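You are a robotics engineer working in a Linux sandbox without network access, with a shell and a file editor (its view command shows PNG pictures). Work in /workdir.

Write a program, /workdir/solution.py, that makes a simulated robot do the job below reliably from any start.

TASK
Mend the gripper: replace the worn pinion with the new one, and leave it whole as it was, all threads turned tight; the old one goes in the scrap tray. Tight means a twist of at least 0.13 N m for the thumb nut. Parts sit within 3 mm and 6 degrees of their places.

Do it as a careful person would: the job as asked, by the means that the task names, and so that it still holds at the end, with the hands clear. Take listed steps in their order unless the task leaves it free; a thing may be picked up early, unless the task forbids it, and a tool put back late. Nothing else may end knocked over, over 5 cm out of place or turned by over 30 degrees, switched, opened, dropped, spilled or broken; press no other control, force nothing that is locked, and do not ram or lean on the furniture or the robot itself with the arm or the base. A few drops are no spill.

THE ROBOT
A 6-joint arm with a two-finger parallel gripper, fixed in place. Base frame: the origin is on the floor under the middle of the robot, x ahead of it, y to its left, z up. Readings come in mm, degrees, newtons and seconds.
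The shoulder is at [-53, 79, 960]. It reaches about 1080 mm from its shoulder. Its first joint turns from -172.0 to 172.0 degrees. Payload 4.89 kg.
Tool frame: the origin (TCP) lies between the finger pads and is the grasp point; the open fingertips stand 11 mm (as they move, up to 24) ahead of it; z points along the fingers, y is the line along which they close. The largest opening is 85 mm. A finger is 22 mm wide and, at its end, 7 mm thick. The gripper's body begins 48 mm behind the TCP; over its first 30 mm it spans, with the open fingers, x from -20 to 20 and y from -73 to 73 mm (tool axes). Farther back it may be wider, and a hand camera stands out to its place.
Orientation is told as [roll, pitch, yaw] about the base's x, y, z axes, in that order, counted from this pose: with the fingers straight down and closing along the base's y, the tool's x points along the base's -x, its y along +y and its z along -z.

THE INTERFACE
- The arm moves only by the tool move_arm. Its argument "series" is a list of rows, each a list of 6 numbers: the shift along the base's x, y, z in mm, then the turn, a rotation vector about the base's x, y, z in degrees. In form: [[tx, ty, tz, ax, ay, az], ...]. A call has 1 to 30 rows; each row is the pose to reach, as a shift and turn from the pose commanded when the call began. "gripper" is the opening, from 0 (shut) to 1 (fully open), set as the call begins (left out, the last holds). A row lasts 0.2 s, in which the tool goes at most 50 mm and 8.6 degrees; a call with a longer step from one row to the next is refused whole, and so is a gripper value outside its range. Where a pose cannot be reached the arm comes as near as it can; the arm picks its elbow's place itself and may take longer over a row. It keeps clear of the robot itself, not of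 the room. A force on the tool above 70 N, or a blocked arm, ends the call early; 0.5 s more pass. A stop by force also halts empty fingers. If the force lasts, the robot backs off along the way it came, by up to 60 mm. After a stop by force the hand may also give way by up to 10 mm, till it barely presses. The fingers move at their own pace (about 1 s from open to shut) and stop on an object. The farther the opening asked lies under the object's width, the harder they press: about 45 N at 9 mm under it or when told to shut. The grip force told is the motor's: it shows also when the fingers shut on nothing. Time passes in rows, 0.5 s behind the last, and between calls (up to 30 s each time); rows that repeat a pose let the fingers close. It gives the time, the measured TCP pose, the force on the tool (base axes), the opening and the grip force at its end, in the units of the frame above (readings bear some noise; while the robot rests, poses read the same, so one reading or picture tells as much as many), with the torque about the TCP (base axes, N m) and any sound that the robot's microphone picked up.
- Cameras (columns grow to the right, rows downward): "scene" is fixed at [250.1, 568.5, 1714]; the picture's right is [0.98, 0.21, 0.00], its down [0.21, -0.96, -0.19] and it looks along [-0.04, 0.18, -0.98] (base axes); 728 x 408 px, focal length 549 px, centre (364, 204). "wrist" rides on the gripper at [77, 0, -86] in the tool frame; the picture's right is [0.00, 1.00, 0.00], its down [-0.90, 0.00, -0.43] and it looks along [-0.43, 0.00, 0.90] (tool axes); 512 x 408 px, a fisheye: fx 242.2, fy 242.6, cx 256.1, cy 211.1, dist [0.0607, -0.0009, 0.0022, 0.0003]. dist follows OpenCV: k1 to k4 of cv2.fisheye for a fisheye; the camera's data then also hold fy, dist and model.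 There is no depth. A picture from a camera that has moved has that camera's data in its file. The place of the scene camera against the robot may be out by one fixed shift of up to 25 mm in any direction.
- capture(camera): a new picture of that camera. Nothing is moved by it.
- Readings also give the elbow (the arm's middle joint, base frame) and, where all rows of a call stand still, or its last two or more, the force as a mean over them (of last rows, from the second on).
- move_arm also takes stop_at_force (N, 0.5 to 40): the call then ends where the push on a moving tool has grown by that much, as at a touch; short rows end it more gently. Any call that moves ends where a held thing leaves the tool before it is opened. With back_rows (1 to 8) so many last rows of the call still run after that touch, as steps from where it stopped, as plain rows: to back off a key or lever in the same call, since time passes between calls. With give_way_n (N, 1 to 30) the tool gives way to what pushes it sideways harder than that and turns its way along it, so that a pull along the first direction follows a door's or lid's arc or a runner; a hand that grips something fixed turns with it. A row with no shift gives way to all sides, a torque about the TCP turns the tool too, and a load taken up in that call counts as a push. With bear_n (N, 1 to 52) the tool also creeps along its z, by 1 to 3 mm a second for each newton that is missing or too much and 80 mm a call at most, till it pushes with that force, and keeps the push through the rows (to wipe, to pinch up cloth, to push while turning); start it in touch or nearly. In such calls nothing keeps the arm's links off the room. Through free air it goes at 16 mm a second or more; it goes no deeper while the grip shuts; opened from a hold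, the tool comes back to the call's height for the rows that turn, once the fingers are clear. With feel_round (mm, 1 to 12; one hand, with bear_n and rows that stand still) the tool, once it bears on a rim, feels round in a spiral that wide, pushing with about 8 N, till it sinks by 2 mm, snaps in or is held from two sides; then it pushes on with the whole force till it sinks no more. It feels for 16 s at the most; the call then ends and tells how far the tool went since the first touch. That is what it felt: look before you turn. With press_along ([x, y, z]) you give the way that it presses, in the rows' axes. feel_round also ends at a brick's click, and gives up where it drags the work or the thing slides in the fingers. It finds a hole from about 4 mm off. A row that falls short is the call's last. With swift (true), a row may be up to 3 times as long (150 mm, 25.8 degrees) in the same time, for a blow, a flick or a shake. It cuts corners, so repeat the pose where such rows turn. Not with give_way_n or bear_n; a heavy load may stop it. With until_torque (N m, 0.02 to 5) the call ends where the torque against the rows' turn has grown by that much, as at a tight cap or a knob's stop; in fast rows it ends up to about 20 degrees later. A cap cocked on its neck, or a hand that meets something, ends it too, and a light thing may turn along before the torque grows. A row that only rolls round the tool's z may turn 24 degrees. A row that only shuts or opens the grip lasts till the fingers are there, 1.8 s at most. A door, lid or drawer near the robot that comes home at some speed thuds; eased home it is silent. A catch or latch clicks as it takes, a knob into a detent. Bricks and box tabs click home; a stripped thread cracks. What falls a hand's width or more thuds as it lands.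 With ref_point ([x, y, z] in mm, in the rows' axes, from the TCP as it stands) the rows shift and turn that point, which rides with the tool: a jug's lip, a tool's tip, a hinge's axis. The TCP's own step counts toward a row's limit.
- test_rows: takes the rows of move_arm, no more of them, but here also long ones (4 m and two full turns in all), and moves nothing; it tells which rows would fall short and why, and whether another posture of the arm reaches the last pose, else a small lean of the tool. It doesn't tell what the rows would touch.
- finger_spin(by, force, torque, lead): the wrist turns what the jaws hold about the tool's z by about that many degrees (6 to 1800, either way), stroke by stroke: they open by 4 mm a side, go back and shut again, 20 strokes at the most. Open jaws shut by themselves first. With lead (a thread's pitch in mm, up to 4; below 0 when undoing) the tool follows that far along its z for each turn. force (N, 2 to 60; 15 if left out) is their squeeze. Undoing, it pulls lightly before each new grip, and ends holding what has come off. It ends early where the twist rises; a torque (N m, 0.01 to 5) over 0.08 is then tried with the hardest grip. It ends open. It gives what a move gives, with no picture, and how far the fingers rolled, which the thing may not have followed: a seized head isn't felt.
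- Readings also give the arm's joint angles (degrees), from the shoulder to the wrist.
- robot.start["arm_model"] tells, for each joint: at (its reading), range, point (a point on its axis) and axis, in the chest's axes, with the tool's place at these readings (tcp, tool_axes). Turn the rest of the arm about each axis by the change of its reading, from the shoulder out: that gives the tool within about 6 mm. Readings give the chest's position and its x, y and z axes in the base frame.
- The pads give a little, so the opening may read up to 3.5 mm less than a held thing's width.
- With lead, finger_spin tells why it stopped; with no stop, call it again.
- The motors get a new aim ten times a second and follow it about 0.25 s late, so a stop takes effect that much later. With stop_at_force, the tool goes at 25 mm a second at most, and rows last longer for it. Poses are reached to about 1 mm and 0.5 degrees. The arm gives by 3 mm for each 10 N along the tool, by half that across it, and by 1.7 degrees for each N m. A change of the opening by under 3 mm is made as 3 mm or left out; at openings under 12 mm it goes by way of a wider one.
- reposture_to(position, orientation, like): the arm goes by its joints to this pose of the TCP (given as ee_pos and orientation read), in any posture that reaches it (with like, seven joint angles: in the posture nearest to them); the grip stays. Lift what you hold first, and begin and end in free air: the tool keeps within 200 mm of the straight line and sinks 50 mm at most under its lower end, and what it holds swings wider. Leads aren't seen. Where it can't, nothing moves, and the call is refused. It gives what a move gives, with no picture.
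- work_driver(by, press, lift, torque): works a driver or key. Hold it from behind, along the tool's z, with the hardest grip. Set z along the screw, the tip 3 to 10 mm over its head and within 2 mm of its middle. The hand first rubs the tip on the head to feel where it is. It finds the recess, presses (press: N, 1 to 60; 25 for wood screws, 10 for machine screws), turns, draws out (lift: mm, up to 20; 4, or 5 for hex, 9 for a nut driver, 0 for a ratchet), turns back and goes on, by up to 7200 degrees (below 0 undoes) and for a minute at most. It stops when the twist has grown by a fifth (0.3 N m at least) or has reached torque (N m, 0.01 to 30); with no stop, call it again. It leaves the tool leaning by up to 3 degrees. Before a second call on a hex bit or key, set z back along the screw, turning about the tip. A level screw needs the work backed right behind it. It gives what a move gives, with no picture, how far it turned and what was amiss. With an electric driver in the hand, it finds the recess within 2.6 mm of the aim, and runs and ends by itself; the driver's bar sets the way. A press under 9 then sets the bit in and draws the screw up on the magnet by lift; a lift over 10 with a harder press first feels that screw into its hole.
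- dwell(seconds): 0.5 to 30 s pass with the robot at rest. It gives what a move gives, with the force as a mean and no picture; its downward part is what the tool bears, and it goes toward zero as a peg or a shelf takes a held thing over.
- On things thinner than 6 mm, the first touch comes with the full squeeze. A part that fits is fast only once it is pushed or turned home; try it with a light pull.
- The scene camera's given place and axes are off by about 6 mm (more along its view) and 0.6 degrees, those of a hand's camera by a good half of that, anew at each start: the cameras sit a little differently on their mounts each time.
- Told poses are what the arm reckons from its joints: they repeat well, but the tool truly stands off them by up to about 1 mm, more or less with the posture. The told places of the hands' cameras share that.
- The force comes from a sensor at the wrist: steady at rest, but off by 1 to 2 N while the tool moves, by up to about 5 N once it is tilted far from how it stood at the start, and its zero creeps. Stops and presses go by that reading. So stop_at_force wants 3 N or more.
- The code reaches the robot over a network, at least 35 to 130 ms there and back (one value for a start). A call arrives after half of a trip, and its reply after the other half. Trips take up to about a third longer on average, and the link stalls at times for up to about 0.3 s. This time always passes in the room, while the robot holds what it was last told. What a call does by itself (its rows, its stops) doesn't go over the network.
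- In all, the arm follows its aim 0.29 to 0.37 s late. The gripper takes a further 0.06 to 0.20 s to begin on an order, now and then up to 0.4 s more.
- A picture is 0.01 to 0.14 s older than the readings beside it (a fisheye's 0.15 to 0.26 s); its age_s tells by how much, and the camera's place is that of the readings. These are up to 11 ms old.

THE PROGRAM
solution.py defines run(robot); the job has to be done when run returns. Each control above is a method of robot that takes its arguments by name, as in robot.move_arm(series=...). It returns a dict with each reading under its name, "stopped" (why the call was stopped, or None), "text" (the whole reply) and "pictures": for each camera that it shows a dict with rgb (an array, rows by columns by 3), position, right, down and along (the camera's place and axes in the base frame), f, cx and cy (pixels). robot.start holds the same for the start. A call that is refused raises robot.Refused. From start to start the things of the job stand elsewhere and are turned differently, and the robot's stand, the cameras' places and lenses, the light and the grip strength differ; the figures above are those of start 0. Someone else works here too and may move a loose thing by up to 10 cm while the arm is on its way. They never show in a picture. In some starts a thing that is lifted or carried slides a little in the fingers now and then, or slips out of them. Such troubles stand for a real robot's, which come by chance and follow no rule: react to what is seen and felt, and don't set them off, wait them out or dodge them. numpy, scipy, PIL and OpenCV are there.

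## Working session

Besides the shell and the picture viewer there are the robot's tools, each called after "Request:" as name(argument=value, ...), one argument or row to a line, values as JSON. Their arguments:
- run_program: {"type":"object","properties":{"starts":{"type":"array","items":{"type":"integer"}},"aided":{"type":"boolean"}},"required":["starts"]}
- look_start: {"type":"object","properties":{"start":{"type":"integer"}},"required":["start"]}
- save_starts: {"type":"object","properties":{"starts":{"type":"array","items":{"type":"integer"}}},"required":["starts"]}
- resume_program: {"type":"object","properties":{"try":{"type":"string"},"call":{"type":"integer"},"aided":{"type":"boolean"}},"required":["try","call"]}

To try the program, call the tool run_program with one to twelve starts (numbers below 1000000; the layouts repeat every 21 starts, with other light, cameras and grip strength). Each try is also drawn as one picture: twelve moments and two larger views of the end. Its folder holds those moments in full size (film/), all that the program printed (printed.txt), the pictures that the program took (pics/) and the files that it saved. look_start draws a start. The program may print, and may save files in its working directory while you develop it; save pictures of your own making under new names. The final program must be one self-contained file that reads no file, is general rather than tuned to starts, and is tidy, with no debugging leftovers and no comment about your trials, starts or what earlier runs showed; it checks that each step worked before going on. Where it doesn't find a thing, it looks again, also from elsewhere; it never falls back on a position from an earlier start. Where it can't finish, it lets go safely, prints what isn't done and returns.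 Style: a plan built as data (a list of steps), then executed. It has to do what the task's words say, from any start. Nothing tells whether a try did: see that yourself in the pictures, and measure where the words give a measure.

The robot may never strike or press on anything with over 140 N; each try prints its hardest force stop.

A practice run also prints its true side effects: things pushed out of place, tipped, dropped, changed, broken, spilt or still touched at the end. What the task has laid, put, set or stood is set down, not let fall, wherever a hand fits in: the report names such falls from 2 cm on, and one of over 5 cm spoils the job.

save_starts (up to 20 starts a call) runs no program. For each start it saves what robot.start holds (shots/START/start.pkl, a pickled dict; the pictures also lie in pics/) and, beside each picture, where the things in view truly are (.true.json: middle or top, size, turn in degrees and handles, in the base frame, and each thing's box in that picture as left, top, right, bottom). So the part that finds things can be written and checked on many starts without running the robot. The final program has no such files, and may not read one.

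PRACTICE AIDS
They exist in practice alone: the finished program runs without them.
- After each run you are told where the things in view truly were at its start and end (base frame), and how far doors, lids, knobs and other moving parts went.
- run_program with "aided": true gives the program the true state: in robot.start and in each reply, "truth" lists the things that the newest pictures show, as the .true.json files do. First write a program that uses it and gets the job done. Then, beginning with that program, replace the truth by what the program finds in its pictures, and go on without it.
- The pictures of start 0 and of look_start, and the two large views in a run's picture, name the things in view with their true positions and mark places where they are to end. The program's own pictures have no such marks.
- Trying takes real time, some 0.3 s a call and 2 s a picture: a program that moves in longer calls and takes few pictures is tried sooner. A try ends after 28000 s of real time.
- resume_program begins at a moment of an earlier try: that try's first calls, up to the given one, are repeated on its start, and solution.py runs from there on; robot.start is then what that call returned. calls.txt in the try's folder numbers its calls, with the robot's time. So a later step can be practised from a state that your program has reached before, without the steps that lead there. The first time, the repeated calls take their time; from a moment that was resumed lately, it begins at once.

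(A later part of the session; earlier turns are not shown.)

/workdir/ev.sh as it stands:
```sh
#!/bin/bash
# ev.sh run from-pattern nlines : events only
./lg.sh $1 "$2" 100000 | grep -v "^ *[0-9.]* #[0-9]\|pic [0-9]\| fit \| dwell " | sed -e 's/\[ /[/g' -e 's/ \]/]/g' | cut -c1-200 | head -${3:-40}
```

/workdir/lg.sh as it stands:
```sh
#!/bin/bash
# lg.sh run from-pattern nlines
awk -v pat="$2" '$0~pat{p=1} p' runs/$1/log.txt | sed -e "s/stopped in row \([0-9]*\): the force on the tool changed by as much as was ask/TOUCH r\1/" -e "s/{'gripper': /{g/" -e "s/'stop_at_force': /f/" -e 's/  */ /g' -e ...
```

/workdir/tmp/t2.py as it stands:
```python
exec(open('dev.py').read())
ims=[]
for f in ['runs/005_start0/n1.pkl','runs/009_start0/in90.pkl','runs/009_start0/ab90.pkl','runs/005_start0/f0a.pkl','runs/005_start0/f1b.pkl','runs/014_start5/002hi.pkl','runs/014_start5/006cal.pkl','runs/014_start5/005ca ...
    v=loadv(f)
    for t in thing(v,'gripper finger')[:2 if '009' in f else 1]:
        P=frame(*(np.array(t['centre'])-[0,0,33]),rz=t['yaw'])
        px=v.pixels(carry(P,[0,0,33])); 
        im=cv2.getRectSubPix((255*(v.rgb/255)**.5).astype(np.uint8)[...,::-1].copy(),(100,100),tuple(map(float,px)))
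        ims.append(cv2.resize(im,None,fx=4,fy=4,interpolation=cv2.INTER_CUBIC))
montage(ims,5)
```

```bash
cd /workdir && cat src/g*.py
```

```text
# ---------------------------------------------------------------- handling

class Hold(NamedTuple):
    """A way to grip a part."""
    hand: np.ndarray     # the hand's pose
    width: float         # between the jaws
    lean: float = 0.0    # the hand's pitch, away from its camera's side
    cost: float = 0.0

    @property
    def opening(self):
        return min(self.width + 13, 85)


def holds(part, pose):
    """The ways to grip a part at this pose. One that lies is taken so that it can be stood up."""
    kind = part.kind
    if tilt_of(pose) < 30:
        tips = kind.grasp - tip_reach(kind.width)
        for lean in (0, 6, -6, 11, -11, 16, -16, 22, -22, 30, -30, 40):
            height = max(tips, min(tips, 10) + 11 * np.sin(np.radians(abs(lean))))
            for rank, turn in enumerate(kind.turns):
                hand = pose @ frame(z=height, rz=turn) @ frame(ry=lean) @ frame(z=kind.grasp - tips)
                cost = (25 + abs(lean) if lean else 0) + (15 * rank if kind.period == 360 else 0)
                yield Hold(hand, kind.width, lean, cost)
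        return
    corners = carry(pose, part.shape.corners)
    heading = np.degrees(np.arctan2(-pose[1, 2], -pose[0, 2]))
    inverted = tilt_of(pose) > 160
    for turn in range(0, 360, 30 if inverted else 90):
        point, width, extra = carry(pose, (0, 0, kind.waist)), kind.girth, 0
        if turn % 180 and not inverted:
            across = frame(rz=heading + turn)[:3, 1]
            point, width, extra = carry(pose, part.shape.middle), np.ptp(corners @ across), 60
        for lean in (-44, -36, -26, -14, 0, 14, 26, 36):
            sine, cosine = np.sin(np.radians(abs(lean))), np.cos(np.radians(lean))
            past = min(4 + 5 * (extra > 0), (point[2] - corners[:, 2].min() - 2 - 11 * sine) / cosine)
            hand = frame(*point, rz=heading + turn) @ frame(ry=lean) @ frame(z=tip_reach(width) - past)
            helps = -lean if inverted or turn == 0 else lean - 12 if turn == 180 else -abs(lean)
            if width < 76:
                yield Hold(hand, width, lean, extra + 0.8 * (44 - helps))


class Handling(Looking):
    """Picks parts up, sets them down and brings them into their seats."""

    STEEPEST = 66.0
    SEARCH = ((0, 0, 0), (0.7, 0, 1), (-0.7, 0, -1), (0, 0.7, 2), (0, -0.7, -2), (1.2, 1.2, 0),
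              (-1.2, -1.2, 1), (1.2, -1.2, -1), (-1.2, 1.2, 0))

    def hand_aim(self, part, pose):
        """Where the hand has to be for the held part to be at this pose."""
        return self.arm.aim_for(pose @ inv(part.grip))

    def facing(self, part, pose, yaw):
        """The pose turned by whole periods of the part, to bring the hand nearest to a yaw."""
        miss = wrap(yaw - self.hand_aim(part, pose)[5])
        return pose @ frame(rz=miss - wrap(miss, part.kind.period))

    def room(self, hand, opening, terrain):
        """How far the hand and the wrist keep from other things; -inf where they can't be."""
        arm = self.arm
        aim = arm.aim_for(hand)
        if not arm.reaches(aim) or not arm.reaches(raised(aim, 20)):
            return -np.inf
        points, housings = carry(hand, cloud(hand_shape(round(opening)))), arm.housings(aim)
        if points[:, 2].min() < terrain.ground - 1 or housings[:, 2].min() < terrain.ground + 20:
            return -np.inf
        return terrain.clearance(np.vstack([points, housings]))

    def plan_grasp(self, part, yaw):
        """The best hold on a loose part: clear of its neighbours, and near this yaw if it may be."""
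        terrain = Terrain(self.bench, part, part.bottom)

        def cost(hold):
            room = self.room(hold.hand, hold.opening, terrain)
            misses = sum(apart(hand, hold.hand) < 20
                         and np.linalg.norm(rotvec(inv(hand) @ hold.hand)) < 12 for hand in part.misses)
            return (hold.cost - 1.5 * room - 8 * min(room, 4) + 150 * misses
                    + 0.02 * abs(self.arm.aim_for(hold.hand)[5] - yaw))

        least, hold = min(((cost(hold), hold) for hold in holds(part, part.pose)), key=first)
        if least == np.inf:
            raise GiveUp(f"the {part.name} is out of reach")
        return hold

    def seize(self, part, hold):
        """Comes straight down on a part, shuts the jaws on it and sees how it sits in them."""
        arm = self.arm
        aim = arm.aim_for(hold.hand)
        top = carry(part.pose, part.shape.corners)[:, 2].max()
        part.misses.append(hold.hand)
        if part.fell:
            part.state = "lost"
        arm.settle(raised(aim, min(top + 36 - aim[2], 60)), hold.opening)
        if arm.feel(aim, 7, gently=2) and arm.where()[2] > aim[2] + 1.5:
            raise Setback("the hand met something on its way down")
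        arm.grip(hold.width)
        miss = unframe(inv(arm.pose()) @ hold.hand) * (1, 0, 1, 0, 1, 0)
        part.grip = frame(*miss) @ inv(hold.hand) @ part.pose
        part.hold, part.state, part.misses, self.held = hold, "held", [], part
        part.fell = part.laid = False
        own = self.view().from_hand()
        part.grip, _ = fit_pose([own], part.shape, part.grip, (1, 0.3, 0.2, 0, 0.5, 0))

    def pick_up(self, part, yaw):
        """Takes a loose part from wherever it now is."""
        arm = self.arm
        for _ in range(6):
            if part.state != "loose":
                self.find(part)
            for other in self.parts.values():
                if other.state == "lost" and not self.search(other):
                    other.state = "missing"
            hold = self.plan_grasp(part, yaw)
            self.travel(raised(arm.aim_for(hold.hand), 65), min(hold.opening + 8, 85))
            view = self.view()
            if not self.still_there(part, view):
                self.spot(part, view, 150)
                continue
            self.review(view)
            hold = self.plan_grasp(part, arm.aim[5])
            above = raised(arm.aim_for(hold.hand), 65)
            if np.abs(above - arm.aim).max() < 16:
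                arm.go(above)
                return self.seize(part, hold)
        raise Setback("it would not stay put to be picked up")

    def inspect(self, part):
        """Measures how the held part sits in the jaws, where it may have slid and swung."""
        view = self.view()
        own = view.from_hand()
        labels, pads = own.labels(), frame(z=8 - tip_reach(part.hold.width))

        def fit(start, spreads, handicap):
            grip, agreement = fit_pose([own], part.shape, start, spreads, (), (4, 3, 2))
            return agreement + own.likeness(part.shape, grip, labels, 1)[0] - handicap, grip

        fits = [fit(frame(z=-slide) @ pads @ frame(ry=swing) @ inv(pads) @ part.grip,
                    (0.5, 0.5, 2, 2, 3, 0), 0.33 + abs(swing) / 400)
                for slide in range(0, 29, 4) for swing in range(-24, 25, 8)]
        part.grip = max([fit(part.grip, (0.25, 0.2, 2, 0, 1, 0), 0), *fits], key=first)[1]
        return view

    def held_true(self, part):
        return tilt_of(part.grip) < 3 and abs(part.grip[2, 3] + part.kind.grasp) < 4.5

    def ways_down(self, part):
        """Turns of the held part in which it can be set down: upright, else lying, else as it lay."""
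        x, y, z = part.grip[:3, 2]
        upright = np.degrees(np.arctan2(-x, z))
        side = np.copysign(1, upright)
        pitches = [upright - side * share * part.kind.rights for share in (0, 0.5, 1, -0.5, -1)]
        pitches += [upright - side * 90] if abs(upright) > 120 else []
        hand = frame(*self.arm.aim[:3], rz=self.arm.aim[5])
        return [hand @ frame(ry=pitch) @ part.grip
                for pitch in (pitches if abs(y) < 0.5 else []) + [part.hold.lean]
                if abs(pitch) <= self.STEEPEST]

    def choose_place(self, part, places_for, ground, again):
        """A place with room for the hand, and for gripping the part well again if that is wanted."""
        terrain = Terrain(self.bench, part, ground)

        def handy(place):
            if tilt_of(place) < 30:
                place = frame(*place[:2, 3], ground, rz=unframe(place)[5])
            return any(self.room(hold.hand, hold.opening, terrain) >= 8
                       for hold in holds(part, place) if hold.cost < 10)

        for least in (14, 4):
            for pose in self.ways_down(part):
                for place in places_for(pose):
                    if (self.room(place @ inv(part.grip), part.hold.opening, terrain) >= least
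                            and (not again or handy(place))):
                        return place
        raise GiveUp(f"there is no place within reach for the {part.name}")

    def set_down(self, part, place):
        """Lowers the held part onto a place, lets go and sees that it stays there."""
        arm, bench, grip = self.arm, self.bench, part.grip
        aim = self.hand_aim(part, place)
        self.travel(raised(aim, 34))
        self.review(self.inspect(part))
        if np.abs(unframe(inv(grip) @ part.grip)).max() > 6:
            raise Setback("it has slid in the jaws")
        aim = self.hand_aim(part, place)
        arm.settle(raised(aim, 28))
        touched = arm.feel(raised(aim, -25), 4, gently=30)
        amiss = abs(arm.where()[2] - aim[2]) > 6
        if not touched or amiss and not part.misses:
            part.misses.append(arm.pose())
            bench.bare &= ~bench.footprint(part.shape.corners, place, 10)
            raise Setback("it did not come down on the place that was meant")
        self.let_go(part, "loose")
        arm.go(raised(arm.aim, 65))
        part.fell, part.laid, part.misses = amiss or tilt_of(place) > 3, True, []
        if part.fell or not self.still_there(part, self.view()):
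            part.fell = True
            if not self.examine(part, part.pose):
                self.find(part)

    def let_go(self, part, state):
        part.pose, part.state, self.held = self.arm.pose() @ part.grip, state, None
        self.arm.set_jaws(part.hold.opening)

    def park(self, part):
        """Sets the held part down on a free piece of the bench."""
        self.set_down(part, self.choose_place(
            part, lambda pose: self.bench.parking(part, pose), self.bench.top, again=True))

    def fetch(self, part, yaw):
        """Gets a part into the jaws, upright, setting it down and gripping it anew if need be."""
        for _ in range(7):
            if part.state != "held":
                self.pick_up(part, yaw)
            if self.held_true(part):
                return
            self.park(part)
        raise Setback("it could not be gripped upright")

    def insert(self, part, seat, play, twist):
        """Feels the held part into its seat till it is less than play short of home."""
        arm, above = self.arm, part.kind.entry + 4
        self.travel(raised(self.hand_aim(part, seat), part.kind.entry + 24))
        self.inspect(part)
        if not self.held_true(part):
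            raise Setback("it has slid in the jaws")
        for x, y, turn in self.SEARCH:
            aim = self.hand_aim(part, seat @ frame(x, y, rz=turn * twist))
            arm.settle(raised(aim, above))
            arm.feel(raised(aim, -3), 5, gently=above + 3)
            for _ in range(3):
                height = arm.where()[2]
                if height - aim[2] >= play:
                    arm.feel_round()
                if arm.where()[2] > height - 1:
                    break
            short = arm.where()[2] - aim[2]
            if short < play:
                return short
            above = short + 2.5
            arm.go(raised(arm.aim, 2.5))
        raise Setback("it did not find its seat")
```

```bash
cd /workdir && cat src/h*.py; cat devwrap.py tmp/inj.py
```

```text
# ---------------------------------------------------------------- the steps

class Job(Handling):
    """The steps of the plan. Each can be run again after a setback."""

    STROKE = 320.0   # what the wrist turns between two grips
    THREAD = 6.0     # the turns that a nut makes on its stud, and the mm that it goes
    FIRM = 0.3       # the twist that is aimed at, in N m
    TIGHT = 0.2      # the least twist that is accepted: 0.13 N m and the sensor's doubt

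    def measure_seat(self, part):
        if not self.in_seat(part):
            raise Setback("it is not to be seen in its seat")
        part.seat = part.pose

    def take_out(self, part):
        """Grips a mounted part and draws it straight out of its seat."""
        arm = self.arm
        hold = Hold(part.pose @ frame(z=part.kind.grasp, rz=part.kind.turns[0]), part.kind.width)
        self.travel(raised(arm.aim_for(hold.hand), 65), hold.opening)
        self.review(self.view())
        self.seize(part, hold)
        arm.go(raised(arm.aim, part.kind.entry + 6), step=5)

    def lay_aside(self, part):
        """Sees to it that a part that has come off stands upright on the bench."""
        for _ in range(7):
            if part.state not in ("loose", "held"):
                self.find(part)
            if part.state == "loose":
                if part.upright and part.bottom < self.bench.top + 2.5:
                    return
                self.pick_up(part, self.arm.aim[5])
            self.park(part)
        raise Setback("it does not stand on the bench")

    def remove(self, part):
        """Pulls a finger off its post, or lifts the cover off, and lays it aside."""
        if part.state == "mounted":
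            self.take_out(part)
        self.lay_aside(part)

    def wound(self, part, way, height):
        """The aim on a nut at this height from which the wrist can turn a stroke in this way."""
        aim = self.arm.aim_for(part.seat @ frame(z=part.kind.grasp + height))
        return rolled(aim, self.arm.posture(aim)[1] - way * self.STROKE / 2)

    def grip_nut(self, part, aim):
        """Brings the open jaws round a nut on its stud to this aim, and shuts them."""
        arm = self.arm
        if np.linalg.norm(arm.aim[:3] - aim[:3]) > 6:
            self.travel(raised(aim, 45), part.kind.width + 13)
            arm.settle(raised(aim, 18))
            if arm.feel(aim, 7, gently=2) and arm.where()[2] > aim[2] + 1.5:
                raise Setback("the hand met something on its way down")
        else:
            arm.go(np.r_[aim[:5], arm.aim[5]])
            arm.settle(aim)
        arm.grip(part.kind.width)

    def unscrew(self, part):
        """Turns a thumb nut off its stud, stroke by stroke, and lays it aside."""
        arm = self.arm
        if part.state == "mounted" and not part.turned:
            self.measure_seat(part)
        while part.state == "mounted":
            if part.turned > 14 * 360:
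                raise GiveUp(f"the {part.name} does not come off its stud")
            start = self.wound(part, 1, min(part.turned / 360, self.THREAD))
            self.grip_nut(part, start)
            part.turned += self.STROKE
            arm.go(rolled(raised(arm.aim, self.STROKE / 360), self.STROKE))
            if part.turned < 4 * 360 or arm.tug(3.5):
                arm.set_jaws(part.kind.width + 10)
            else:
                part.hold, part.grip = Hold(arm.pose(), part.kind.width), frame(z=-part.kind.grasp)
                part.state, part.turned, self.held = "held", 0.0, part
                arm.go(raised(arm.aim, 15), step=5)
                part.grip, _ = fit_pose([self.view().from_hand()], part.shape, part.grip,
                                        (1, 0.3, 1, 0, 0.5, 0))
        self.lay_aside(part)

    def scrap(self, part):
        """Sees to it that the worn pinion is off its pin and set down in the tray."""
        bench, tray = self.bench, self.parts["tray"]

        def places_for(pose):
            spots = sorted((np.hypot(x, y) + abs(turn) / 4, x, y, turn) for x in range(-36, 37, 12)
                           for y in range(-24, 25, 12) for turn in range(-150, 181, 30))
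            return (frame(*carry(tray.pose, (x, y, TRAY_FLOOR))) @ part.shape.rest(frame(rz=turn) @ pose)
                    for _, x, y, turn in spots)

        for _ in range(6):
            self.locate(tray)
            if part.state == "mounted":
                self.measure_seat(part)
                self.parts["new pinion"].seat = part.seat
                self.take_out(part)
            elif part.state == "held":
                self.set_down(part, self.choose_place(part, places_for, bench.top + TRAY_FLOOR, False))
            else:
                self.locate(part)
                if part.laid and bench.in_tray(part.pose[:3, 3]) and part.bottom < bench.top + 10:
                    return
                self.pick_up(part, self.arm.aim[5])
        raise Setback("it is not in the tray")

    def put_in(self, part):
        """Lowers the new pinion onto its pin, or the cover onto its studs, and feels that it is home."""
        arm = self.arm
        if part.state != "mounted":
            self.fetch(part, self.heading)
            seat = self.facing(part, part.seat, self.heading)
            self.insert(part, seat, 1.8, TOOTH_PITCH / 5 if part.toothed else 0.15)
            self.let_go(part, "mounted")
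            arm.go(raised(arm.aim, 30))
        excess = self.touch_top(part, 6)
        part.pose = frame(z=excess) @ part.seat
        if excess > 1.8:
            self.take_out(part)
            raise Setback("it stood proud of its seat")

    def start_thread(self, part):
        """Sets a thumb nut on its stud, gives it a first turn and tries whether it has caught."""
        arm, yaw = self.arm, self.wound(part, -1, 0)[5]
        self.fetch(part, yaw)
        seat = self.facing(part, part.seat, yaw)
        height = self.insert(part, seat, self.THREAD + 1.6, 0) - 1.2
        aims = [self.hand_aim(part, seat @ frame(z=height - turn / 360, rz=-turn))
                for turn in np.arange(0, self.STROKE + 1, 8)]
        if not arm.follow(aims, until_torque=0.12) or not arm.tug(2.5):
            arm.go(raised(rolled(arm.aim, yaw - arm.aim[5]), 1.5))
            raise Setback("its thread did not catch")
        self.let_go(part, "mounted")
        part.pose, part.turned = part.seat, self.STROKE

    def tighten(self, part):
        """Twists a snug nut on in small steps. Tells whether the wrist came to feel it tight."""
        arm = self.arm
        start = self.wound(part, -1, 1.0)
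        zero = np.mean([arm.rest()[1] for _ in range(3)])
        self.grip_nut(part, start)
        twists = [0.0, 0.0]
        while sorted(twists)[-2] < self.FIRM and start[5] - arm.aim[5] < 150:
            arm.follow([rolled(arm.aim, -8 if max(twists) < 0.1 else -4)])
            twists.append(arm.reply["moment"][2] - zero)
        part.turned += start[5] - arm.aim[5]
        arm.set_jaws(part.kind.width + 10)
        return sorted(twists)[-2] >= self.TIGHT

    def screw_on(self, part):
        """Starts a thumb nut on its stud, runs it down and tightens it."""
        arm = self.arm
        if part.state != "mounted":
            self.start_thread(part)
        while part.turned < 12 * 360:
            start = self.wound(part, -1, max(self.THREAD - 0.6 - part.turned / 360, 1.5))
            self.grip_nut(part, start)
            end = rolled(raised(arm.aim, -0.4 - self.STROKE / 360), -self.STROKE)
            snug = not arm.follow(between(arm.aim, end), until_torque=0.08)
            part.turned += start[5] - arm.aim[5]
            arm.set_jaws(part.kind.width + 10)
            if snug and self.tighten(part):
                arm.go(raised(arm.aim, 60))
                if part.turned > (self.THREAD - 1.5) * 360:
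                    return
                part.turned = self.THREAD * 360 - part.turned
                self.unscrew(part)
                raise Setback("it got tight before it was down")
        raise GiveUp(f"the {part.name} does not get tight")

    def click_on(self, part):
        """Pushes a finger onto its post till it clicks, and tries it with a light pull."""
        arm = self.arm
        if part.state == "mounted":
            return
        self.fetch(part, self.heading)
        self.insert(part, part.seat, 4.5, 1)
        for force in (20, 30):
            arm.feel(raised(arm.aim, -12), force, gently=12)
            if arm.tug(2.2):
                break
        else:
            raise Setback("it does not hold on its post")
        off = (inv(part.seat) @ arm.pose() @ part.grip)[0, 3]
        if abs(off) > 1.2:
            arm.feel(arm.aim - np.r_[off * part.seat[:3, 0], 0, 0, 0], 12)
        self.let_go(part, "mounted")
        part.pose = part.seat
        arm.go(raised(arm.aim, 70))

    def check(self):
        """Looks the mended gripper over from two sides, and leaves the hand clear of it."""
        views = [self.look_from(0, -10, 230, 150), self.look_from(0, -60, 260, 90)]
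        for part in self.parts.values():
            if part.state == "mounted" and not part.toothed:
                others = self.bench.things(part)[1:]
                pose, agreement = fit_pose(views, part.shape, part.seat, (2, 2, 2, 0, 0, 0), others)
                if agreement < 0.35 or np.linalg.norm(pose[:3, 3] - part.seat[:3, 3]) > 3:
                    raise GiveUp(f"the {part.name} does not look seated")

    def recover(self):
        """Brings the hand back into free air after a setback."""
        arm, part = self.arm, self.held
        if part and not arm.holding:
            part.pose, part.state, part.fell, self.held = arm.pose() @ part.grip, "lost", True, None
        if not self.held:
            arm.set_jaws(np.clip(arm.reply["grip_width"] + 10, 30, 85))
        arm.go(raised(arm.aim, 45), step=15)

    def perform(self, action, name=None):
        """Runs a step, again after each setback."""
        for attempt in range(9):
            try:
                if attempt:
                    self.recover()
                return getattr(self, action)(*([self.parts[name]] if name else []))
            except (Setback, self.robot.Refused) as setback:
                print(f"{action} {name or ''}: {setback}; trying again")
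        raise GiveUp("there were too many setbacks")

    def withdraw(self):
        """Sets down what is still held, and lifts the hand clear."""
        for _ in range(3):
            try:
                self.recover()
                if self.held:
                    self.park(self.held)
                return
            except (Setback, GiveUp, self.robot.Refused) as setback:
                print(f"withdrawing: {setback}")


PLAN = [
    ("survey",),
    ("remove", "left finger"),
    ("remove", "right finger"),
    ("unscrew", "left nut"),
    ("unscrew", "right nut"),
    ("remove", "cover"),
    ("scrap", "worn pinion"),
    ("put_in", "new pinion"),
    ("put_in", "cover"),
    ("screw_on", "left nut"),
    ("screw_on", "right nut"),
    ("click_on", "left finger"),
    ("click_on", "right finger"),
    ("scrap", "worn pinion"),
    ("check",),
]


def run(robot):
    job = Job(robot)
    for number, step in enumerate(PLAN):
        try:
            job.perform(*step)
        except GiveUp as trouble:
            job.withdraw()
            print(f"Stopped: {trouble}. Not done:", "; ".join(" ".join(s) for s in PLAN[number:]))
            return
    print("The gripper is mended, and the worn pinion lies in the scrap tray.")


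# ======== development wrapper (not part of the final program)
import pickle as _pk, traceback as _tb, time as _tm
np.set_printoptions(precision=2,suppress=True,linewidth=220)
_STD=('clock','ee_pos','orientation','force:','moment','grip_width','gripper_force','joint','elbow','chest','pictures','mean force','truth')
class _Spy:
    def __init__(s,r): s.r=r; s.start=r.start; s.Refused=r.Refused; s.f=open('log.txt','w'); s.n=0; s.clock=0; s.truth=r.start.get('truth'); s.job=None; s.last=r.start; s.k=0
    def log(s,*a): print(f'{s.clock:6.1f}',*a,file=s.f,flush=True)
    def __getattr__(s,name):
        def call(**kw):
            r=getattr(s.r,name)(**kw); s.k+=1; s.clock=r.get('clock',s.clock)
            if r.get('truth'): s.truth=r['truth']
            if name=='capture':
                s.n+=1; j=s.job
                _pk.dump(dict(pic=r['pictures'][kw['camera']],truth=r.get('truth'),pos=s.last['ee_pos'],ori=s.last['orientation'],w=s.last['grip_width'],mount=j.mount,stand=j.bench.stand,
                  parts={n:(p.state,p.pose,p.grip,p.seat) for n,p in j.parts.items()}),open(f'{s.n:03d}.pkl','wb')); s.log(f'    pic {s.n:03d}')
            elif 'ee_pos' in r:
                s.last=r
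                if name=='dwell' and abs(r['moment'][2])>.05 or name=='dwell' and abs(r['force'][2])>1.5: s.log('       dwell',r['ee_pos'],r['orientation'],r['force'],r['moment'])
                if name!='dwell':
                    ex=' | '.join(x[:70] for x in r['text'].split('\n') if not x.startswith(_STD))
                    o={k:(round(v*85) if k=='gripper' else v) for k,v in kw.items() if k!='series'}
                    s.log(f'      #{s.k} n{len(kw.get("series",[]))}',o,r['ee_pos'],r['orientation'],'F',r.get('mean force',r['force']),'Mz',r['moment'][2],'w',r['grip_width'],ex)
            return r
        return call
def _true(spy,part,pose):
    nm={'cover':'gear cover','tray':'scrap tray'}.get(part.name,'gripper finger' if 'finger' in part.name else 'thumb nut' if 'nut' in part.name else part.name)
    c=carry(pose,part.shape.middle); ts=[t for t in spy.truth or [] if t['name']==nm]
    if not ts: return ''
    P=lambda t:np.array(t.get('centre',t.get('top')))
    t=min(ts,key=lambda t:np.linalg.norm(P(t)-c))
    return f"err {c-P(t)} dyaw {wrap(unframe(pose)[5]-t['yaw'],part.kind.period):.1f} true {P(t)} y{t['yaw']} t{t.get('tilt')} est t{tilt_of(pose):.0f}"
def _trace(cls,name):
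    f=getattr(cls,name)
    def g(self,*a,**k):
        spy=self.robot; part=a[0] if a and isinstance(a[0],Part) else None
        if name=='perform': spy.log('== STEP',a)
        try: r=f(self,*a,**k)
        except Exception as e:
            spy.log('  !!',name,part and part.name,repr(e)); raise
        ex=''
        if part is not None and part.pose is not None:
            pose=self.arm.pose()@part.grip if part.state=='held' else part.pose
            ex=f'{part.name} {part.state} {unframe(part.grip if part.state=="held" else pose)} '+_true(spy,part,pose)
        if name in('calibrate','touch_knob'): ex=f'stand {unframe(self.bench.stand)} mount {self.mount[:3,3]}'
        if name!='perform': spy.log('  >',name,r if isinstance(r,(bool,float,np.floating,np.bool_)) else '',ex)
        return r
    setattr(cls,name,g)
for _n in 'perform calibrate touch_top spot examine still_there find seize inspect let_go insert in_seat tighten start_thread'.split():
    if hasattr(Job,_n): _trace(Job,_n)
_fit=fit_pose
def fit_pose(views,shape,pose,spreads,*a,**k):
    r=_fit(views,shape,pose,spreads,*a,**k)
    if spreads[3]==0 and spreads[0]!=4 and spreads[5]!=5: _SPY.log('    fit',unframe(r[0])-unframe(pose),'agree %.2f'%r[1])
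    return r
_judge=Job.judge
def _j(self,*a):
    r=_judge(self,*a); _SPY.log('    merit %.2f tilt %.0f'%(r[0],tilt_of(r[1]))); return r
Job.judge=_j
_init=Job.__init__
def _newinit(self,robot): _init(self,robot); robot.job=self
Job.__init__=_newinit
_run=run
def run(robot):
    global _SPY
    _SPY=_Spy(robot)
    try: _run(_SPY)
    except Exception: print(_tb.format_exc()[-900:]); _SPY.log(_tb.format_exc())
    print('clock',_SPY.clock)

# ---- injected drops
import random as _rnd
_P=float('__P__'); _WHO='__WHO__'.split(',')
_ga=_Spy.__getattr__
def _ga2(s,name):
    call=_ga(s,name)
    if name!='move_arm': return call
    def mv(**kw):
        j=s.job; rows=np.array(kw['series'])
        if not hasattr(s,'rng'): pass
        if 'rng' not in s.__dict__: s.rng=_rnd.Random(str(s.start['ee_pos'])+str(s.start['pictures']['wrist']['position'])+'__SEED__'); s.drops={}
        if j.held and j.arm.holding and set(kw)=={'series'} and len(rows)>=5 and np.abs(rows[:,:2]).max()>50 and any(w in j.held.name for w in _WHO) and s.drops.get(j.held.name,0)<int('__N__') and s.rng.random()<_P:
            k=s.rng.randrange(2,len(rows)-1); s.drops[j.held.name]=s.drops.get(j.held.name,0)+1
            call(series=rows[:k].tolist())
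            b=rows[k-1]; rest=[[*(r[:2]-b[:2]),max(0,r[2]-b[2]),*rotvec(rot(r[3:])@rot(b[3:]).T)] for r in rows[k:k+3]]
            r=call(series=np.array(rest).tolist(),gripper=min(1,(s.last['grip_width']+25)/85))
            s.log('  ## INJECTED DROP',j.held.name,r['ee_pos'])
            call(series=[[0,0,30,0,0,0]]); return call(series=[[0.]*6],gripper=0.)
        return call(**kw)
    return mv
_Spy.__getattr__=_ga2
```

```bash
cd /workdir && ls runs | tail -30 && for s in 0 3 7; do echo "=== $s"; ./ev.sh 023_start$s "INJECTED DROP.*pinion" 22; done
```

```text
018_start0
018_start1
018_start2
018_start3
018_start4
018_start5
018_start6
018_start7
018_start8
018_start9
019_start0
020_start0
021_start0
021_start1
021_start2
021_start8
022_start0
022_start3
023_start0
023_start10
023_start11
023_start12
023_start19
023_start3
023_start4
023_start5
023_start6
023_start7
023_start8
023_start9
=== 0
 450.6 ## INJECTED DROP worn pinion [377.7 766.3 910.2]
 459.1 > still_there True tray loose [354.22 767.84 740.07 0. 0. 94.5] err [0.22 1.84 0.57] dyaw 0.5 true [354. 766. 752.] y94.0 t0 est t0
 468.1 > in_seat True worn pinion lost [210.52 770.11 825.07 0. 0. -0.04] err [-131.48 35.11 81.57] dyaw -2.0 true [342. 735. 755.] y-178.0 t0 est t0
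 468.1 > find worn pinion loose [210.52 770.11 825.07 0. 0. -0.04] err [-131.48 35.11 81.57] dyaw -2.0 true [342. 735. 755.] y-178.0 t0 est t0
 472.4 > still_there True worn pinion loose [210.52 770.11 825.07 0. 0. -0.04] err [-131.48 35.11 81.57] dyaw -2.0 true [342. 735. 755.] y-178.0 t0 est t0
 478.6 !! seize worn pinion Setback('the jaws shut to 0 mm not to about 16 mm')
 484.5 > still_there True tray loose [354.59 766.85 740.07 0. 0. 94.35] err [0.59 0.85 0.57] dyaw 0.3 true [354. 766. 752.] y94.0 t0 est t0
 496.2 > in_seat True worn pinion lost [210.02 769. 819.07 0. 0. -0.04] err [-131.98 34. 75.57] dyaw -2.0 true [342. 735. 755.] y-178.0 t0 est t0
 496.2 > find worn pinion loose [210.02 769. 819.07 0. 0. -0.04] err [-131.98 34. 75.57] dyaw -2.0 true [342. 735. 755.] y-178.0 t0 est t0
 500.6 > still_there True worn pinion loose [210.02 769. 819.07 0. 0. -0.04] err [-131.98 34. 75.57] dyaw -2.0 true [342. 735. 755.] y-178.0 t0 est t0
 506.8 !! seize worn pinion Setback('the jaws shut to 6 mm not to about 16 mm')
 514.2 > still_there True tray loose [354.48 767.38 740.07 0. 0. 94.52] err [0.48 1.38 0.57] dyaw 0.5 true [354. 766. 752.] y94.0 t0 est t0
 525.2 > in_seat True worn pinion lost [210.25 770.5 827.07 0. 0. -0.04] err [-131.75 35.5 83.57] dyaw -2.0 true [342. 735. 755.] y-178.0 t0 est t0
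 525.2 > find worn pinion loose [210.25 770.5 827.07 0. 0. -0.04] err [-131.75 35.5 83.57] dyaw -2.0 true [342. 735. 755.] y-178.0 t0 est t0
 530.9 > still_there True worn pinion loose [210.25 770.5 827.07 0. 0. -0.04] err [-131.75 35.5 83.57] dyaw -2.0 true [342. 735. 755.] y-178.0 t0 est t0
 537.2 !! seize worn pinion Setback('the jaws shut to 0 mm not to about 16 mm')
 542.8 > still_there True tray loose [353.06 766.35 740.07 0. 0. 93.85] err [-0.94 0.35 0.57] dyaw -0.1 true [354. 766. 752.] y94.0 t0 est t0
 550.2 > in_seat True worn pinion lost [210.16 769.64 821.07 0. 0. -0.04] err [-131.84 34.64 77.57] dyaw -2.0 true [342. 735. 755.] y-178.0 t0 est t0
 550.2 > find worn pinion loose [210.16 769.64 821.07 0. 0. -0.04] err [-131.84 34.64 77.57] dyaw -2.0 true [342. 735. 755.] y-178.0 t0 est t0
 554.7 > still_there True worn pinion loose [210.16 769.64 821.07 0. 0. -0.04] err [-131.84 34.64 77.57] dyaw -2.0 true [342. 735. 755.] y-178.0 t0 est t0
 554.7 > spot False left nut lost [-29.95 700.02 740.12 0. 0. -1.06] err [0.05 0.02 0.62] dyaw -0.1 true [-30. 700. 747.] y44.0 t0 est t0
 561.2 !! seize worn pinion Setback('the jaws shut to 3 mm not to about 16 mm')
=== 3
1016.5 ## INJECTED DROP new pinion [181.4 793.9 917.4]
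1019.1 !! insert new pinion Slipped('it slipped out of the jaws')
1033.7 > in_seat True new pinion lost [209.48 820.43 814.97 0. 0. 0.1] err [134.48 93.43 75.47] dyaw 5.7 true [75. 727. 751.] y123.0 t0 est t0
1033.7 > find new pinion loose [209.48 820.43 814.97 0. 0. 0.1] err [134.48 93.43 75.47] dyaw 5.7 true [75. 727. 751.] y123.0 t0 est t0
1038.1 > still_there True new pinion loose [209.48 820.43 814.97 0. 0. 0.1] err [134.48 93.43 75.47] dyaw 5.7 true [75. 727. 751.] y123.0 t0 est t0
1044.6 !! seize new pinion Setback('the jaws shut to 6 mm not to about 16 mm')
1057.3 > in_seat True new pinion lost [209.58 820.15 826.97 0. 0. 0.1] err [134.58 93.15 87.47] dyaw 5.7 true [75. 727. 751.] y123.0 t0 est t0
1057.3 > find new pinion loose [209.58 820.15 826.97 0. 0. 0.1] err [134.58 93.15 87.47] dyaw 5.7 true [75. 727. 751.] y123.0 t0 est t0
1063.3 > still_there True new pinion loose [209.58 820.15 826.97 0. 0. 0.1] err [134.58 93.15 87.47] dyaw 5.7 true [75. 727. 751.] y123.0 t0 est t0
1070.0 !! seize new pinion Setback('the jaws shut to 0 mm not to about 16 mm')
1080.0 > in_seat True new pinion lost [209.45 820.02 826.97 0. 0. 0.1] err [134.45 93.02 87.47] dyaw 5.7 true [75. 727. 751.] y123.0 t0 est t0
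1080.0 > find new pinion loose [209.45 820.02 826.97 0. 0. 0.1] err [134.45 93.02 87.47] dyaw 5.7 true [75. 727. 751.] y123.0 t0 est t0
1084.4 > still_there True new pinion loose [209.45 820.02 826.97 0. 0. 0.1] err [134.45 93.02 87.47] dyaw 5.7 true [75. 727. 751.] y123.0 t0 est t0
1091.0 !! seize new pinion Setback('the jaws shut to 0 mm not to about 16 mm')
1102.2 > in_seat True new pinion lost [210.34 819.79 828.97 0. 0. 0.1] err [135.34 92.79 89.47] dyaw 5.7 true [75. 727. 751.] y123.0 t0 est t0
1102.2 > find new pinion loose [210.34 819.79 828.97 0. 0. 0.1] err [135.34 92.79 89.47] dyaw 5.7 true [75. 727. 751.] y123.0 t0 est t0
1107.0 > still_there True new pinion loose [210.34 819.79 828.97 0. 0. 0.1] err [135.34 92.79 89.47] dyaw 5.7 true [75. 727. 751.] y123.0 t0 est t0
1113.4 !! seize new pinion Setback('the jaws shut to 0 mm not to about 16 mm')
1125.1 > in_seat True new pinion lost [209.45 820.41 820.97 0. 0. 0.1] err [134.45 93.41 81.47] dyaw 5.7 true [75. 727. 751.] y123.0 t0 est t0
1125.1 > find new pinion loose [209.45 820.41 820.97 0. 0. 0.1] err [134.45 93.41 81.47] dyaw 5.7 true [75. 727. 751.] y123.0 t0 est t0
1131.0 > still_there True new pinion loose [209.45 820.41 820.97 0. 0. 0.1] err [134.45 93.41 81.47] dyaw 5.7 true [75. 727. 751.] y123.0 t0 est t0
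1137.5 !! seize new pinion Setback('the jaws shut to 4 mm not to about 16 mm')
=== 7
 588.9 ## INJECTED DROP worn pinion [352.5 698.6 917.8]
 598.1 > still_there True tray loose [297.82 695.97 739.97 0. 0. 6.16] err [-0.18 -1.03 0.47] dyaw 0.2 true [298. 697. 752.] y6.0 t0 est t0
 610.5 > in_seat True worn pinion lost [160.21 769.52 822.97 0. 0. -0.01] 
 610.5 > find worn pinion loose [160.21 769.52 822.97 0. 0. -0.01] 
 615.1 > still_there True worn pinion loose [160.21 769.52 822.97 0. 0. -0.01] err [-150.79 94.52 77.47] dyaw 1.4 true [311. 675. 757.] y50.0 t125 est t0
 621.9 !! seize worn pinion Setback('the jaws shut to 0 mm not to about 16 mm')
 630.1 > still_there True tray loose [298. 695.84 739.97 0. 0. 6.01] err [-0. -1.16 0.47] dyaw 0.0 true [298. 697. 752.] y6.0 t0 est t0
 642.5 > in_seat True worn pinion lost [160.52 769.97 820.97 0. 0. -0.01] 
 642.5 > find worn pinion loose [160.52 769.97 820.97 0. 0. -0.01] 
 647.0 > still_there True worn pinion loose [160.52 769.97 820.97 0. 0. -0.01] err [-150.48 94.97 75.47] dyaw 1.4 true [311. 675. 757.] y50.0 t125 est t0
 653.6 !! seize worn pinion Setback('the jaws shut to 3 mm not to about 16 mm')
 661.4 > still_there True tray loose [297.71 696.72 739.97 0. 0. 5.79] err [-0.29 -0.28 0.47] dyaw -0.2 true [298. 697. 752.] y6.0 t0 est t0
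 673.2 > in_seat True worn pinion lost [160.37 770.12 822.97 0. 0. -0.01] 
 673.2 > find worn pinion loose [160.37 770.12 822.97 0. 0. -0.01] 
 678.0 > still_there True worn pinion loose [160.37 770.12 822.97 0. 0. -0.01] err [-150.63 95.12 77.47] dyaw 1.4 true [311. 675. 757.] y50.0 t125 est t0
 684.6 !! seize worn pinion Setback('the jaws shut to 0 mm not to about 16 mm')
 692.6 > still_there True tray loose [298.03 695.53 739.97 0. 0. 6.11] err [0.03 -1.47 0.47] dyaw 0.1 true [298. 697. 752.] y6.0 t0 est t0
 705.6 > in_seat True worn pinion lost [159.24 770.03 824.97 0. 0. -0.01] 
 705.6 > find worn pinion loose [159.24 770.03 824.97 0. 0. -0.01] 
 711.9 > still_there True worn pinion loose [159.24 770.03 824.97 0. 0. -0.01] err [-151.76 95.03 79.47] dyaw 1.4 true [311. 675. 757.] y50.0 t125 est t0
 718.4 !! seize worn pinion Setback('the jaws shut to 0 mm not to about 16 mm')
 724.5 > still_there True tray loose [297.64 697.47 739.97 0. 0. 5.95] err [-0.36 0.47 0.47] dyaw -0.1 true [298. 697. 752.] y6.0 t0 est t0
```

```bash
cd /workdir && for s in 0 3 7 8 11 19 5; do echo "== $s"; grep -B9 "in_seat.*pinion" runs/023_start$s/log.txt | grep -E "agree|in_seat" | sed -e 's/.*agree/a/' -e 's/.*in_seat/IN/' | cut -c1-24 | tr '\n' ' ' | cut -c1-420; echo; done; grep -n "in_seat.*pinion" -B14 runs/023_start0/log.txt | grep "pic" | head -4;  grep -n "in_seat.*pinion" -B14 runs/023_start3/log.txt | grep "pic" | head -4; cat dev.py t2.py
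```

```text
== 0
a 0.60 a 0.88 IN True worn pinion moun a 0.39 a 0.43 a 0.35 a 0.39 a 0.43 a 0.52 a 0.40 a 0.36 IN True worn pinion lost a 0.34 a 0.30 a 0.45 a 0.37 a 0.42 a 0.45 a 0.36 a 0.37 IN True worn pinion lost a 0.36 a 0.41 a 0.46 a 0.47 a 0.47 a 0.44 a 0.50 a 0.39 IN True worn pinion lost a 0.45 a 0.44 a 0.43 a 0.49 a 0.42 a 0.44 a 0.37 a 0.39 IN True worn pinion lost a 0.40 a 0.36 a 0.39 a 0.43 a 0.44 a 0.50 a 0.48 a 0.37 I

== 3
a 0.68 a 0.82 IN True worn pinion moun a 0.43 a 0.41 a 0.32 a 0.42 a 0.43 a 0.43 a 0.37 a 0.27 IN True new pinion lost  a 0.36 a 0.33 a 0.30 a 0.39 a 0.46 a 0.44 a 0.48 a 0.46 IN True new pinion lost  a 0.38 a 0.40 a 0.39 a 0.36 a 0.42 a 0.37 a 0.43 a 0.42 IN True new pinion lost  a 0.35 a 0.37 a 0.36 a 0.36 a 0.44 a 0.44 a 0.38 a 0.46 IN True new pinion lost  a 0.37 a 0.29 a 0.40 a 0.53 a 0.49 a 0.38 a 0.45 a 0.32 I

== 7
a 0.67 a 0.77 IN True worn pinion moun a 0.40 a 0.41 a 0.42 a 0.38 a 0.54 a 0.53 a 0.39 a 0.43 IN True worn pinion lost a 0.43 a 0.37 a 0.43 a 0.53 a 0.52 a 0.53 a 0.44 a 0.47 IN True worn pinion lost a 0.42 a 0.45 a 0.48 a 0.51 a 0.53 a 0.48 a 0.34 a 0.41 IN True worn pinion lost a 0.42 a 0.44 a 0.43 a 0.43 a 0.38 a 0.47 a 0.43 a 0.40 IN True worn pinion lost a 0.45 a 0.45 a 0.49 a 0.54 a 0.60 a 0.57 a 0.52 a 0.37 I

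== 8
a 0.60 a 0.77 IN True worn pinion moun a 0.48 a 0.56 a 0.58 a 0.59 a 0.56 a 0.54 a 0.61 a 0.44 IN True worn pinion lost a 0.46 a 0.51 a 0.50 a 0.55 a 0.55 a 0.54 a 0.61 a 0.60 IN True worn pinion lost a 0.45 a 0.43 a 0.51 a 0.49 a 0.52 a 0.56 a 0.55 a 0.57 IN True worn pinion lost a 0.49 a 0.54 a 0.57 a 0.50 a 0.57 a 0.59 a 0.65 a 0.61 IN True worn pinion lost a 0.52 a 0.55 a 0.47 a 0.44 a 0.46 a 0.53 a 0.42 a 0.40 I

== 11
a 0.54 a 0.81 IN True worn pinion moun a 0.47 a 0.37 a 0.39 a 0.48 a 0.56 a 0.53 a 0.52 a 0.56 IN True worn pinion lost a 0.43 a 0.44 a 0.41 a 0.44 a 0.55 a 0.53 a 0.49 a 0.49 IN True worn pinion lost a 0.50 a 0.54 a 0.44 a 0.42 a 0.51 a 0.60 a 0.55 a 0.38 IN True worn pinion lost a 0.55 a 0.55 a 0.46 a 0.53 a 0.48 a 0.56 a 0.55 a 0.43 IN True worn pinion lost a 0.49 a 0.37 a 0.52 a 0.54 a 0.54 a 0.49 a 0.44 a 0.43 I

== 19

== 5

242- 413.1     pic 034
248- 418.1     pic 035
252- 425.9     pic 036
254- 430.0     pic 037
536- 942.1     pic 111
542- 947.6     pic 112
546- 955.5     pic 113
548- 959.7     pic 114
import sys,os,pickle,json,glob,time
for _f in sorted(glob.glob('/workdir/src/*.py')):
    if os.path.basename(_f)[0] in os.environ.get('PARTS','abcdefghijk'): exec(compile(open(_f).read(),_f,'exec'))
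np.set_printoptions(precision=2,suppress=True,linewidth=200)
DOWN=np.diag([-1.,1.,-1.,1.])
def toolpose(pos,ori):
    T=frame(*pos); T[:3,:3]=Rotation.from_euler('xyz',ori,degrees=True).as_matrix(); return T
def loadv(f):
    d=pickle.load(open(f,'rb')); v=View(d['pic'],toolpose(d['pos'],d['ori'])); v.truth=d.get('truth'); v.w=d['w']; v.blockers=[(hand_shape(round(v.w),False),v.hand)]; v.mount=inv(v.hand)@v.camera; return v
def thing(v,name): return [t for t in v.truth if t['name']==name]
def overlay(v,items,scale=4,box=None,g=.7,pad=25):
    im=(255*(v.rgb/255)**g).astype(np.uint8)[...,::-1]; im=cv2.resize(im,None,fx=scale,fy=scale,interpolation=cv2.INTER_CUBIC); al=[]
    for shape,pose in items:
        s=shape.outline(carry(inv(pose),v.camera[:3,3])); px=v.pixels(carry(pose,shape.edges[s,0])); al.append(px)
        for p in px: cv2.circle(im,tuple(np.round((p+.5)*scale-.5).astype(int)),1,(0,255,0),-1)
    if box is not None:
        c=np.vstack(al); c=(c.min(0)+c.max(0))/2
        im=cv2.getRectSubPix(im,(box[0]*scale,box[1]*scale),tuple(float(x) for x in np.round(c*scale)))
    return im
def montage(ims,cols,f='tmp/v.png'):
    ims=list(ims)
    while len(ims)%cols: ims.append(ims[0]*0)
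    cv2.imwrite(f,np.vstack([np.hstack(ims[j:j+cols]) for j in range(0,len(ims),cols)]))
def calib(d,pat='/00[1-7]*.pkl'):
    vs=[loadv(f) for f in sorted(glob.glob(d+pat))]
    c=thing(vs[3],'gear cover')[0]; S=frame(*c['centre'][:2],815,rz=c['yaw']); M=vs[0].mount
    def arr(x): return [(v,v.hand@frame(*x[:3])@M@frame(0,0,0,*x[3:6]),WHOLE,S@frame(*x[6:]),[]) for v in vs]
    x,q=fit_edges(arr,[3,3,5,.5,.5,.5,5,5,0,0,0,2],(8,6,4,3,2,2))
    return frame(*x[:3])@M@frame(0,0,0,*x[3:6]),S@frame(*x[6:])
def tpose(t,h=None):
    c=np.array(t['centre'],float); return frame(c[0],c[1],t['foot_top_z'][0],rz=t['yaw'])

PAL=np.array([(255,0,255),(120,180,220),(30,30,30),(170,170,170),(0,220,255),(0,140,0),(0,110,255),(0,0,180),(220,60,0)],np.uint8)
def scene(i):
    pc=pickle.load(open(f'shots/{i}/start.pkl','rb'))['pictures']['scene']; v=View(pc); v.truth=json.load(open(f'shots/{i}/pics/000_scene.true.json'))['things']; return v
exec(open('dev.py').read())
def restore(run,n):
    f=f'runs/{run}/{n:03d}.pkl'; d=pickle.load(open(f,'rb')); v=loadv(f); v.camera=v.hand@d['mount']
    j=Job.__new__(Job); j.bench=Bench(); j.parts=j.bench.parts; j.bench.stand=d['stand']; j.mount=d['mount']; j.held=None
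    for k,(st,pose,grip,seat) in d['parts'].items():
        p=j.parts[k]; p.state,p.pose,p.grip,p.seat=st,pose,grip,seat
        if st=='held': j.held=p
    return j,v
if __name__=='__main__':
  for s in range(4):
    for n in (37,38,39,40,41,42):
        j,v=restore(f'017_start{s}',n); p=j.parts['worn pinion']
        sc=v.likeness(p.shape,p.pose,v.labels(j.bench.things(p)),6)[0]
        r=v.search(p.shape,p.kind.cues,[frame(z=740)],lambda q:True,j.bench.things(p))
        print(s,n,round(sc,2),[(round(a,2),int(apart(b,p.pose))) for a,b in r])
```

```bash
cd /workdir && ./ev.sh 023_start4 "INJECTED DROP" 30; echo; ./ev.sh 023_start10 "INJECTED DROP" 24
```

```text
 74.0 ## INJECTED DROP left finger [550.8 581.1 914.0]
 100.0 merit 1.65 tilt 92
 100.0 > examine True left finger loose [570.6 559.72 751.89 90.69 15.49 9.69] err [0.13 0.37 -0.27] dyaw -0.3 true [577. 527. 751.] y10.0 t93 est t92
 100.0 > find left finger loose [570.6 559.72 751.89 90.69 15.49 9.69] err [0.13 0.37 -0.27] dyaw -0.3 true [577. 527. 751.] y10.0 t93 est t92
 112.2 > spot True new pinion loose [459.11 509.47 740.22 0. 0. 2.03] err [0.11 0.47 0.72] dyaw -0.1 true [459. 509. 751.] y-75.0 t0 est t0
 118.6 > still_there True left finger loose [570.6 559.72 751.89 90.69 15.49 9.69] err [0.13 0.37 -0.27] dyaw -0.3 true [577. 527. 751.] y10.0 t93 est t92
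 126.9 > seize left finger held [11.46 -0.05 -31.11 -0. -48.49 -90.] err [-0.45 1.05 0.36] dyaw 0.5 true [578. 527. 751.] y9.0 t92 est t92
 132.8 > inspect left finger held [11.52 -0.09 -31.05 -0. -48.51 -90.] err [-0.11 0.88 -0.6] dyaw -0.3 true [541. 568. 808.] y10.0 t0 est t0
 139.7 > let_go left finger loose [540.2 568.93 738.99 0.04 -0.19 9.62] err [0.07 1.07 -1.] dyaw -0.4 true [541. 568. 773.] y10.0 t0 est t0
 142.1 > still_there True left finger loose [540.39 568.82 738.99 0.04 -0.19 10.42] err [0.26 0.98 -1.] dyaw 0.4 true [541. 568. 773.] y10.0 t0 est t0
 142.1 == STEP ('remove' 'right finger')
 159.0 > seize right finger held [0.85 0.09 -29.52 0. 0.18 -180.] err [1.14 -1.1 0.29] dyaw 0.2 true [755. 475. 876.] y135.0 t0 est t0
 164.1 ## INJECTED DROP right finger [614.0 643.4 915.2]
 198.7 merit 1.23 tilt 92
 198.7 > examine True right finger loose [736.65 617.62 751.89 -80.93 -43.75 -151.61] err [0.09 0.16 -0.27] dyaw 0.4 true [720. 646. 751.] y-152.0 t93 est t92
 198.7 > find right finger loose [736.65 617.62 751.89 -80.93 -43.75 -151.61] err [0.09 0.16 -0.27] dyaw 0.4 true [720. 646. 751.] y-152.0 t93 est t92
 218.4 > still_there True right finger loose [736.65 617.62 751.89 -80.93 -43.75 -151.61] err [0.09 0.16 -0.27] dyaw 0.4 true [720. 646. 751.] y-152.0 t93 est t92
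 228.9 !! seize right finger Setback('the jaws shut to 0 mm not to about 21 mm')
 248.0 !! find right finger Setback('the arm was stopped on its way')
 272.6 !! examine right finger Setback('the arm was stopped on its way')
 272.6 !! find right finger Setback('the arm was stopped on its way')
 305.1 merit 1.69 tilt 92
 305.1 > examine True right finger loose [747.66 629.72 751.89 -55.95 -73.03 -127.45] err [-0.13 -0.01 -0.27] dyaw 0.5 true [721. 649. 751.] y-128.0 t93 est t92
 305.1 > find right finger loose [747.66 629.72 751.89 -55.95 -73.03 -127.45] err [-0.13 -0.01 -0.27] dyaw 0.5 true [721. 649. 751.] y-128.0 t93 est t92
 325.9 > still_there True right finger loose [747.66 629.72 751.89 -55.95 -73.03 -127.45] err [-0.13 -0.01 -0.27] dyaw 0.5 true [721. 649. 751.] y-128.0 t93 est t92
 332.4 !! seize right finger Setback('the hand met something on its way down')
 369.3 merit 1.69 tilt 92
 369.3 > examine True right finger loose [747.63 629.78 751.89 -55.81 -73.14 -127.34] err [-0.19 -0.01 -0.27] dyaw 0.7 true [721. 649. 751.] y-128.0 t93 est t92
 369.3 > find right finger loose [747.63 629.78 751.89 -55.81 -73.14 -127.34] err [-0.19 -0.01 -0.27] dyaw 0.7 true [721. 649. 751.] y-128.0 t93 est t92
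 388.0 > still_there True right finger loose [747.63 629.78 751.89 -55.81 -73.14 -127.34] err [-0.19 -0.01 -0.27] dyaw 0.7 true [721. 649. 751.] y-128.0 t93 est t92

 68.1 ## INJECTED DROP left finger [-0.8 700.0 914.5]
 93.5 merit 1.77 tilt 107
 93.5 > examine True left finger loose [39.68 746.06 757.27 64.8 -85.14 37.28] err [0.34 -0.23 0.58] dyaw -179.7 true [14. 727. 748.] y-143.0 t107 est t107
 93.5 > find left finger loose [39.68 746.06 757.27 64.8 -85.14 37.28] err [0.34 -0.23 0.58] dyaw -179.7 true [14. 727. 748.] y-143.0 t107 est t107
 111.0 > still_there True left finger loose [39.68 746.06 757.27 64.8 -85.14 37.28] err [0.34 -0.23 0.58] dyaw -179.7 true [14. 727. 748.] y-143.0 t107 est t107
 118.7 > seize left finger held [12.09 -0.35 -26.46 -0. -62.53 -0.] err [0.46 -0.19 0.71] dyaw 179.5 true [14. 727. 748.] y-142.0 t107 est t107
 141.9 merit 1.69 tilt 107
 141.9 > examine True left finger loose [77.43 790.23 757.27 58.11 -89.84 32.9] err [-0.32 -0.07 0.58] dyaw 179.9 true [51. 773. 748.] y-147.0 t107 est t107
 141.9 > find left finger loose [77.43 790.23 757.27 58.11 -89.84 32.9] err [-0.32 -0.07 0.58] dyaw 179.9 true [51. 773. 748.] y-147.0 t107 est t107
 157.9 > still_there True left finger loose [77.43 790.23 757.27 58.11 -89.84 32.9] err [-0.32 -0.07 0.58] dyaw 179.9 true [51. 773. 748.] y-147.0 t107 est t107
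 157.9 > spot True new pinion loose [1.39 818.34 740.42 0. 0. 6.08] err [-0.61 -0.66 0.92] dyaw -2.5 true [2. 819. 751.] y60.0 t0 est t0
 160.1 !! seize left finger Setback('the arm was stopped on its way')
 183.6 merit 1.67 tilt 107
 183.6 > examine True left finger loose [77.37 790.14 757.27 58.13 -89.83 32.91] err [-0.37 -0.17 0.58] dyaw 179.9 true [51. 773. 748.] y-147.0 t107 est t107
 183.6 > find left finger loose [77.37 790.14 757.27 58.13 -89.83 32.91] err [-0.37 -0.17 0.58] dyaw 179.9 true [51. 773. 748.] y-147.0 t107 est t107
 217.1 !! perform None GiveUp('there were too many setbacks')
```

```bash
cd /workdir && ./lg.sh 023_start4 "198.7.*find right" 62 | grep -v " fit \|pic 0"; ls runs/023_start4 | head -5; ls runs/023_start4/film
```

```text
001.pkl
002.pkl
003.pkl
004.pkl
005.pkl
00_0s.png
01_22s.png
02_37s.png
03_66s.png
04_90s.png
05_117s.png
06_140s.png
07_180s.png
08_240s.png
09_302s.png
10_358s.png
11_452s.png
```

```bash
cd /workdir && ./lg.sh 023_start10 "118.7.*seize left" 75 | grep -v " fit \|pic 0"
```

```text
(no output)
```

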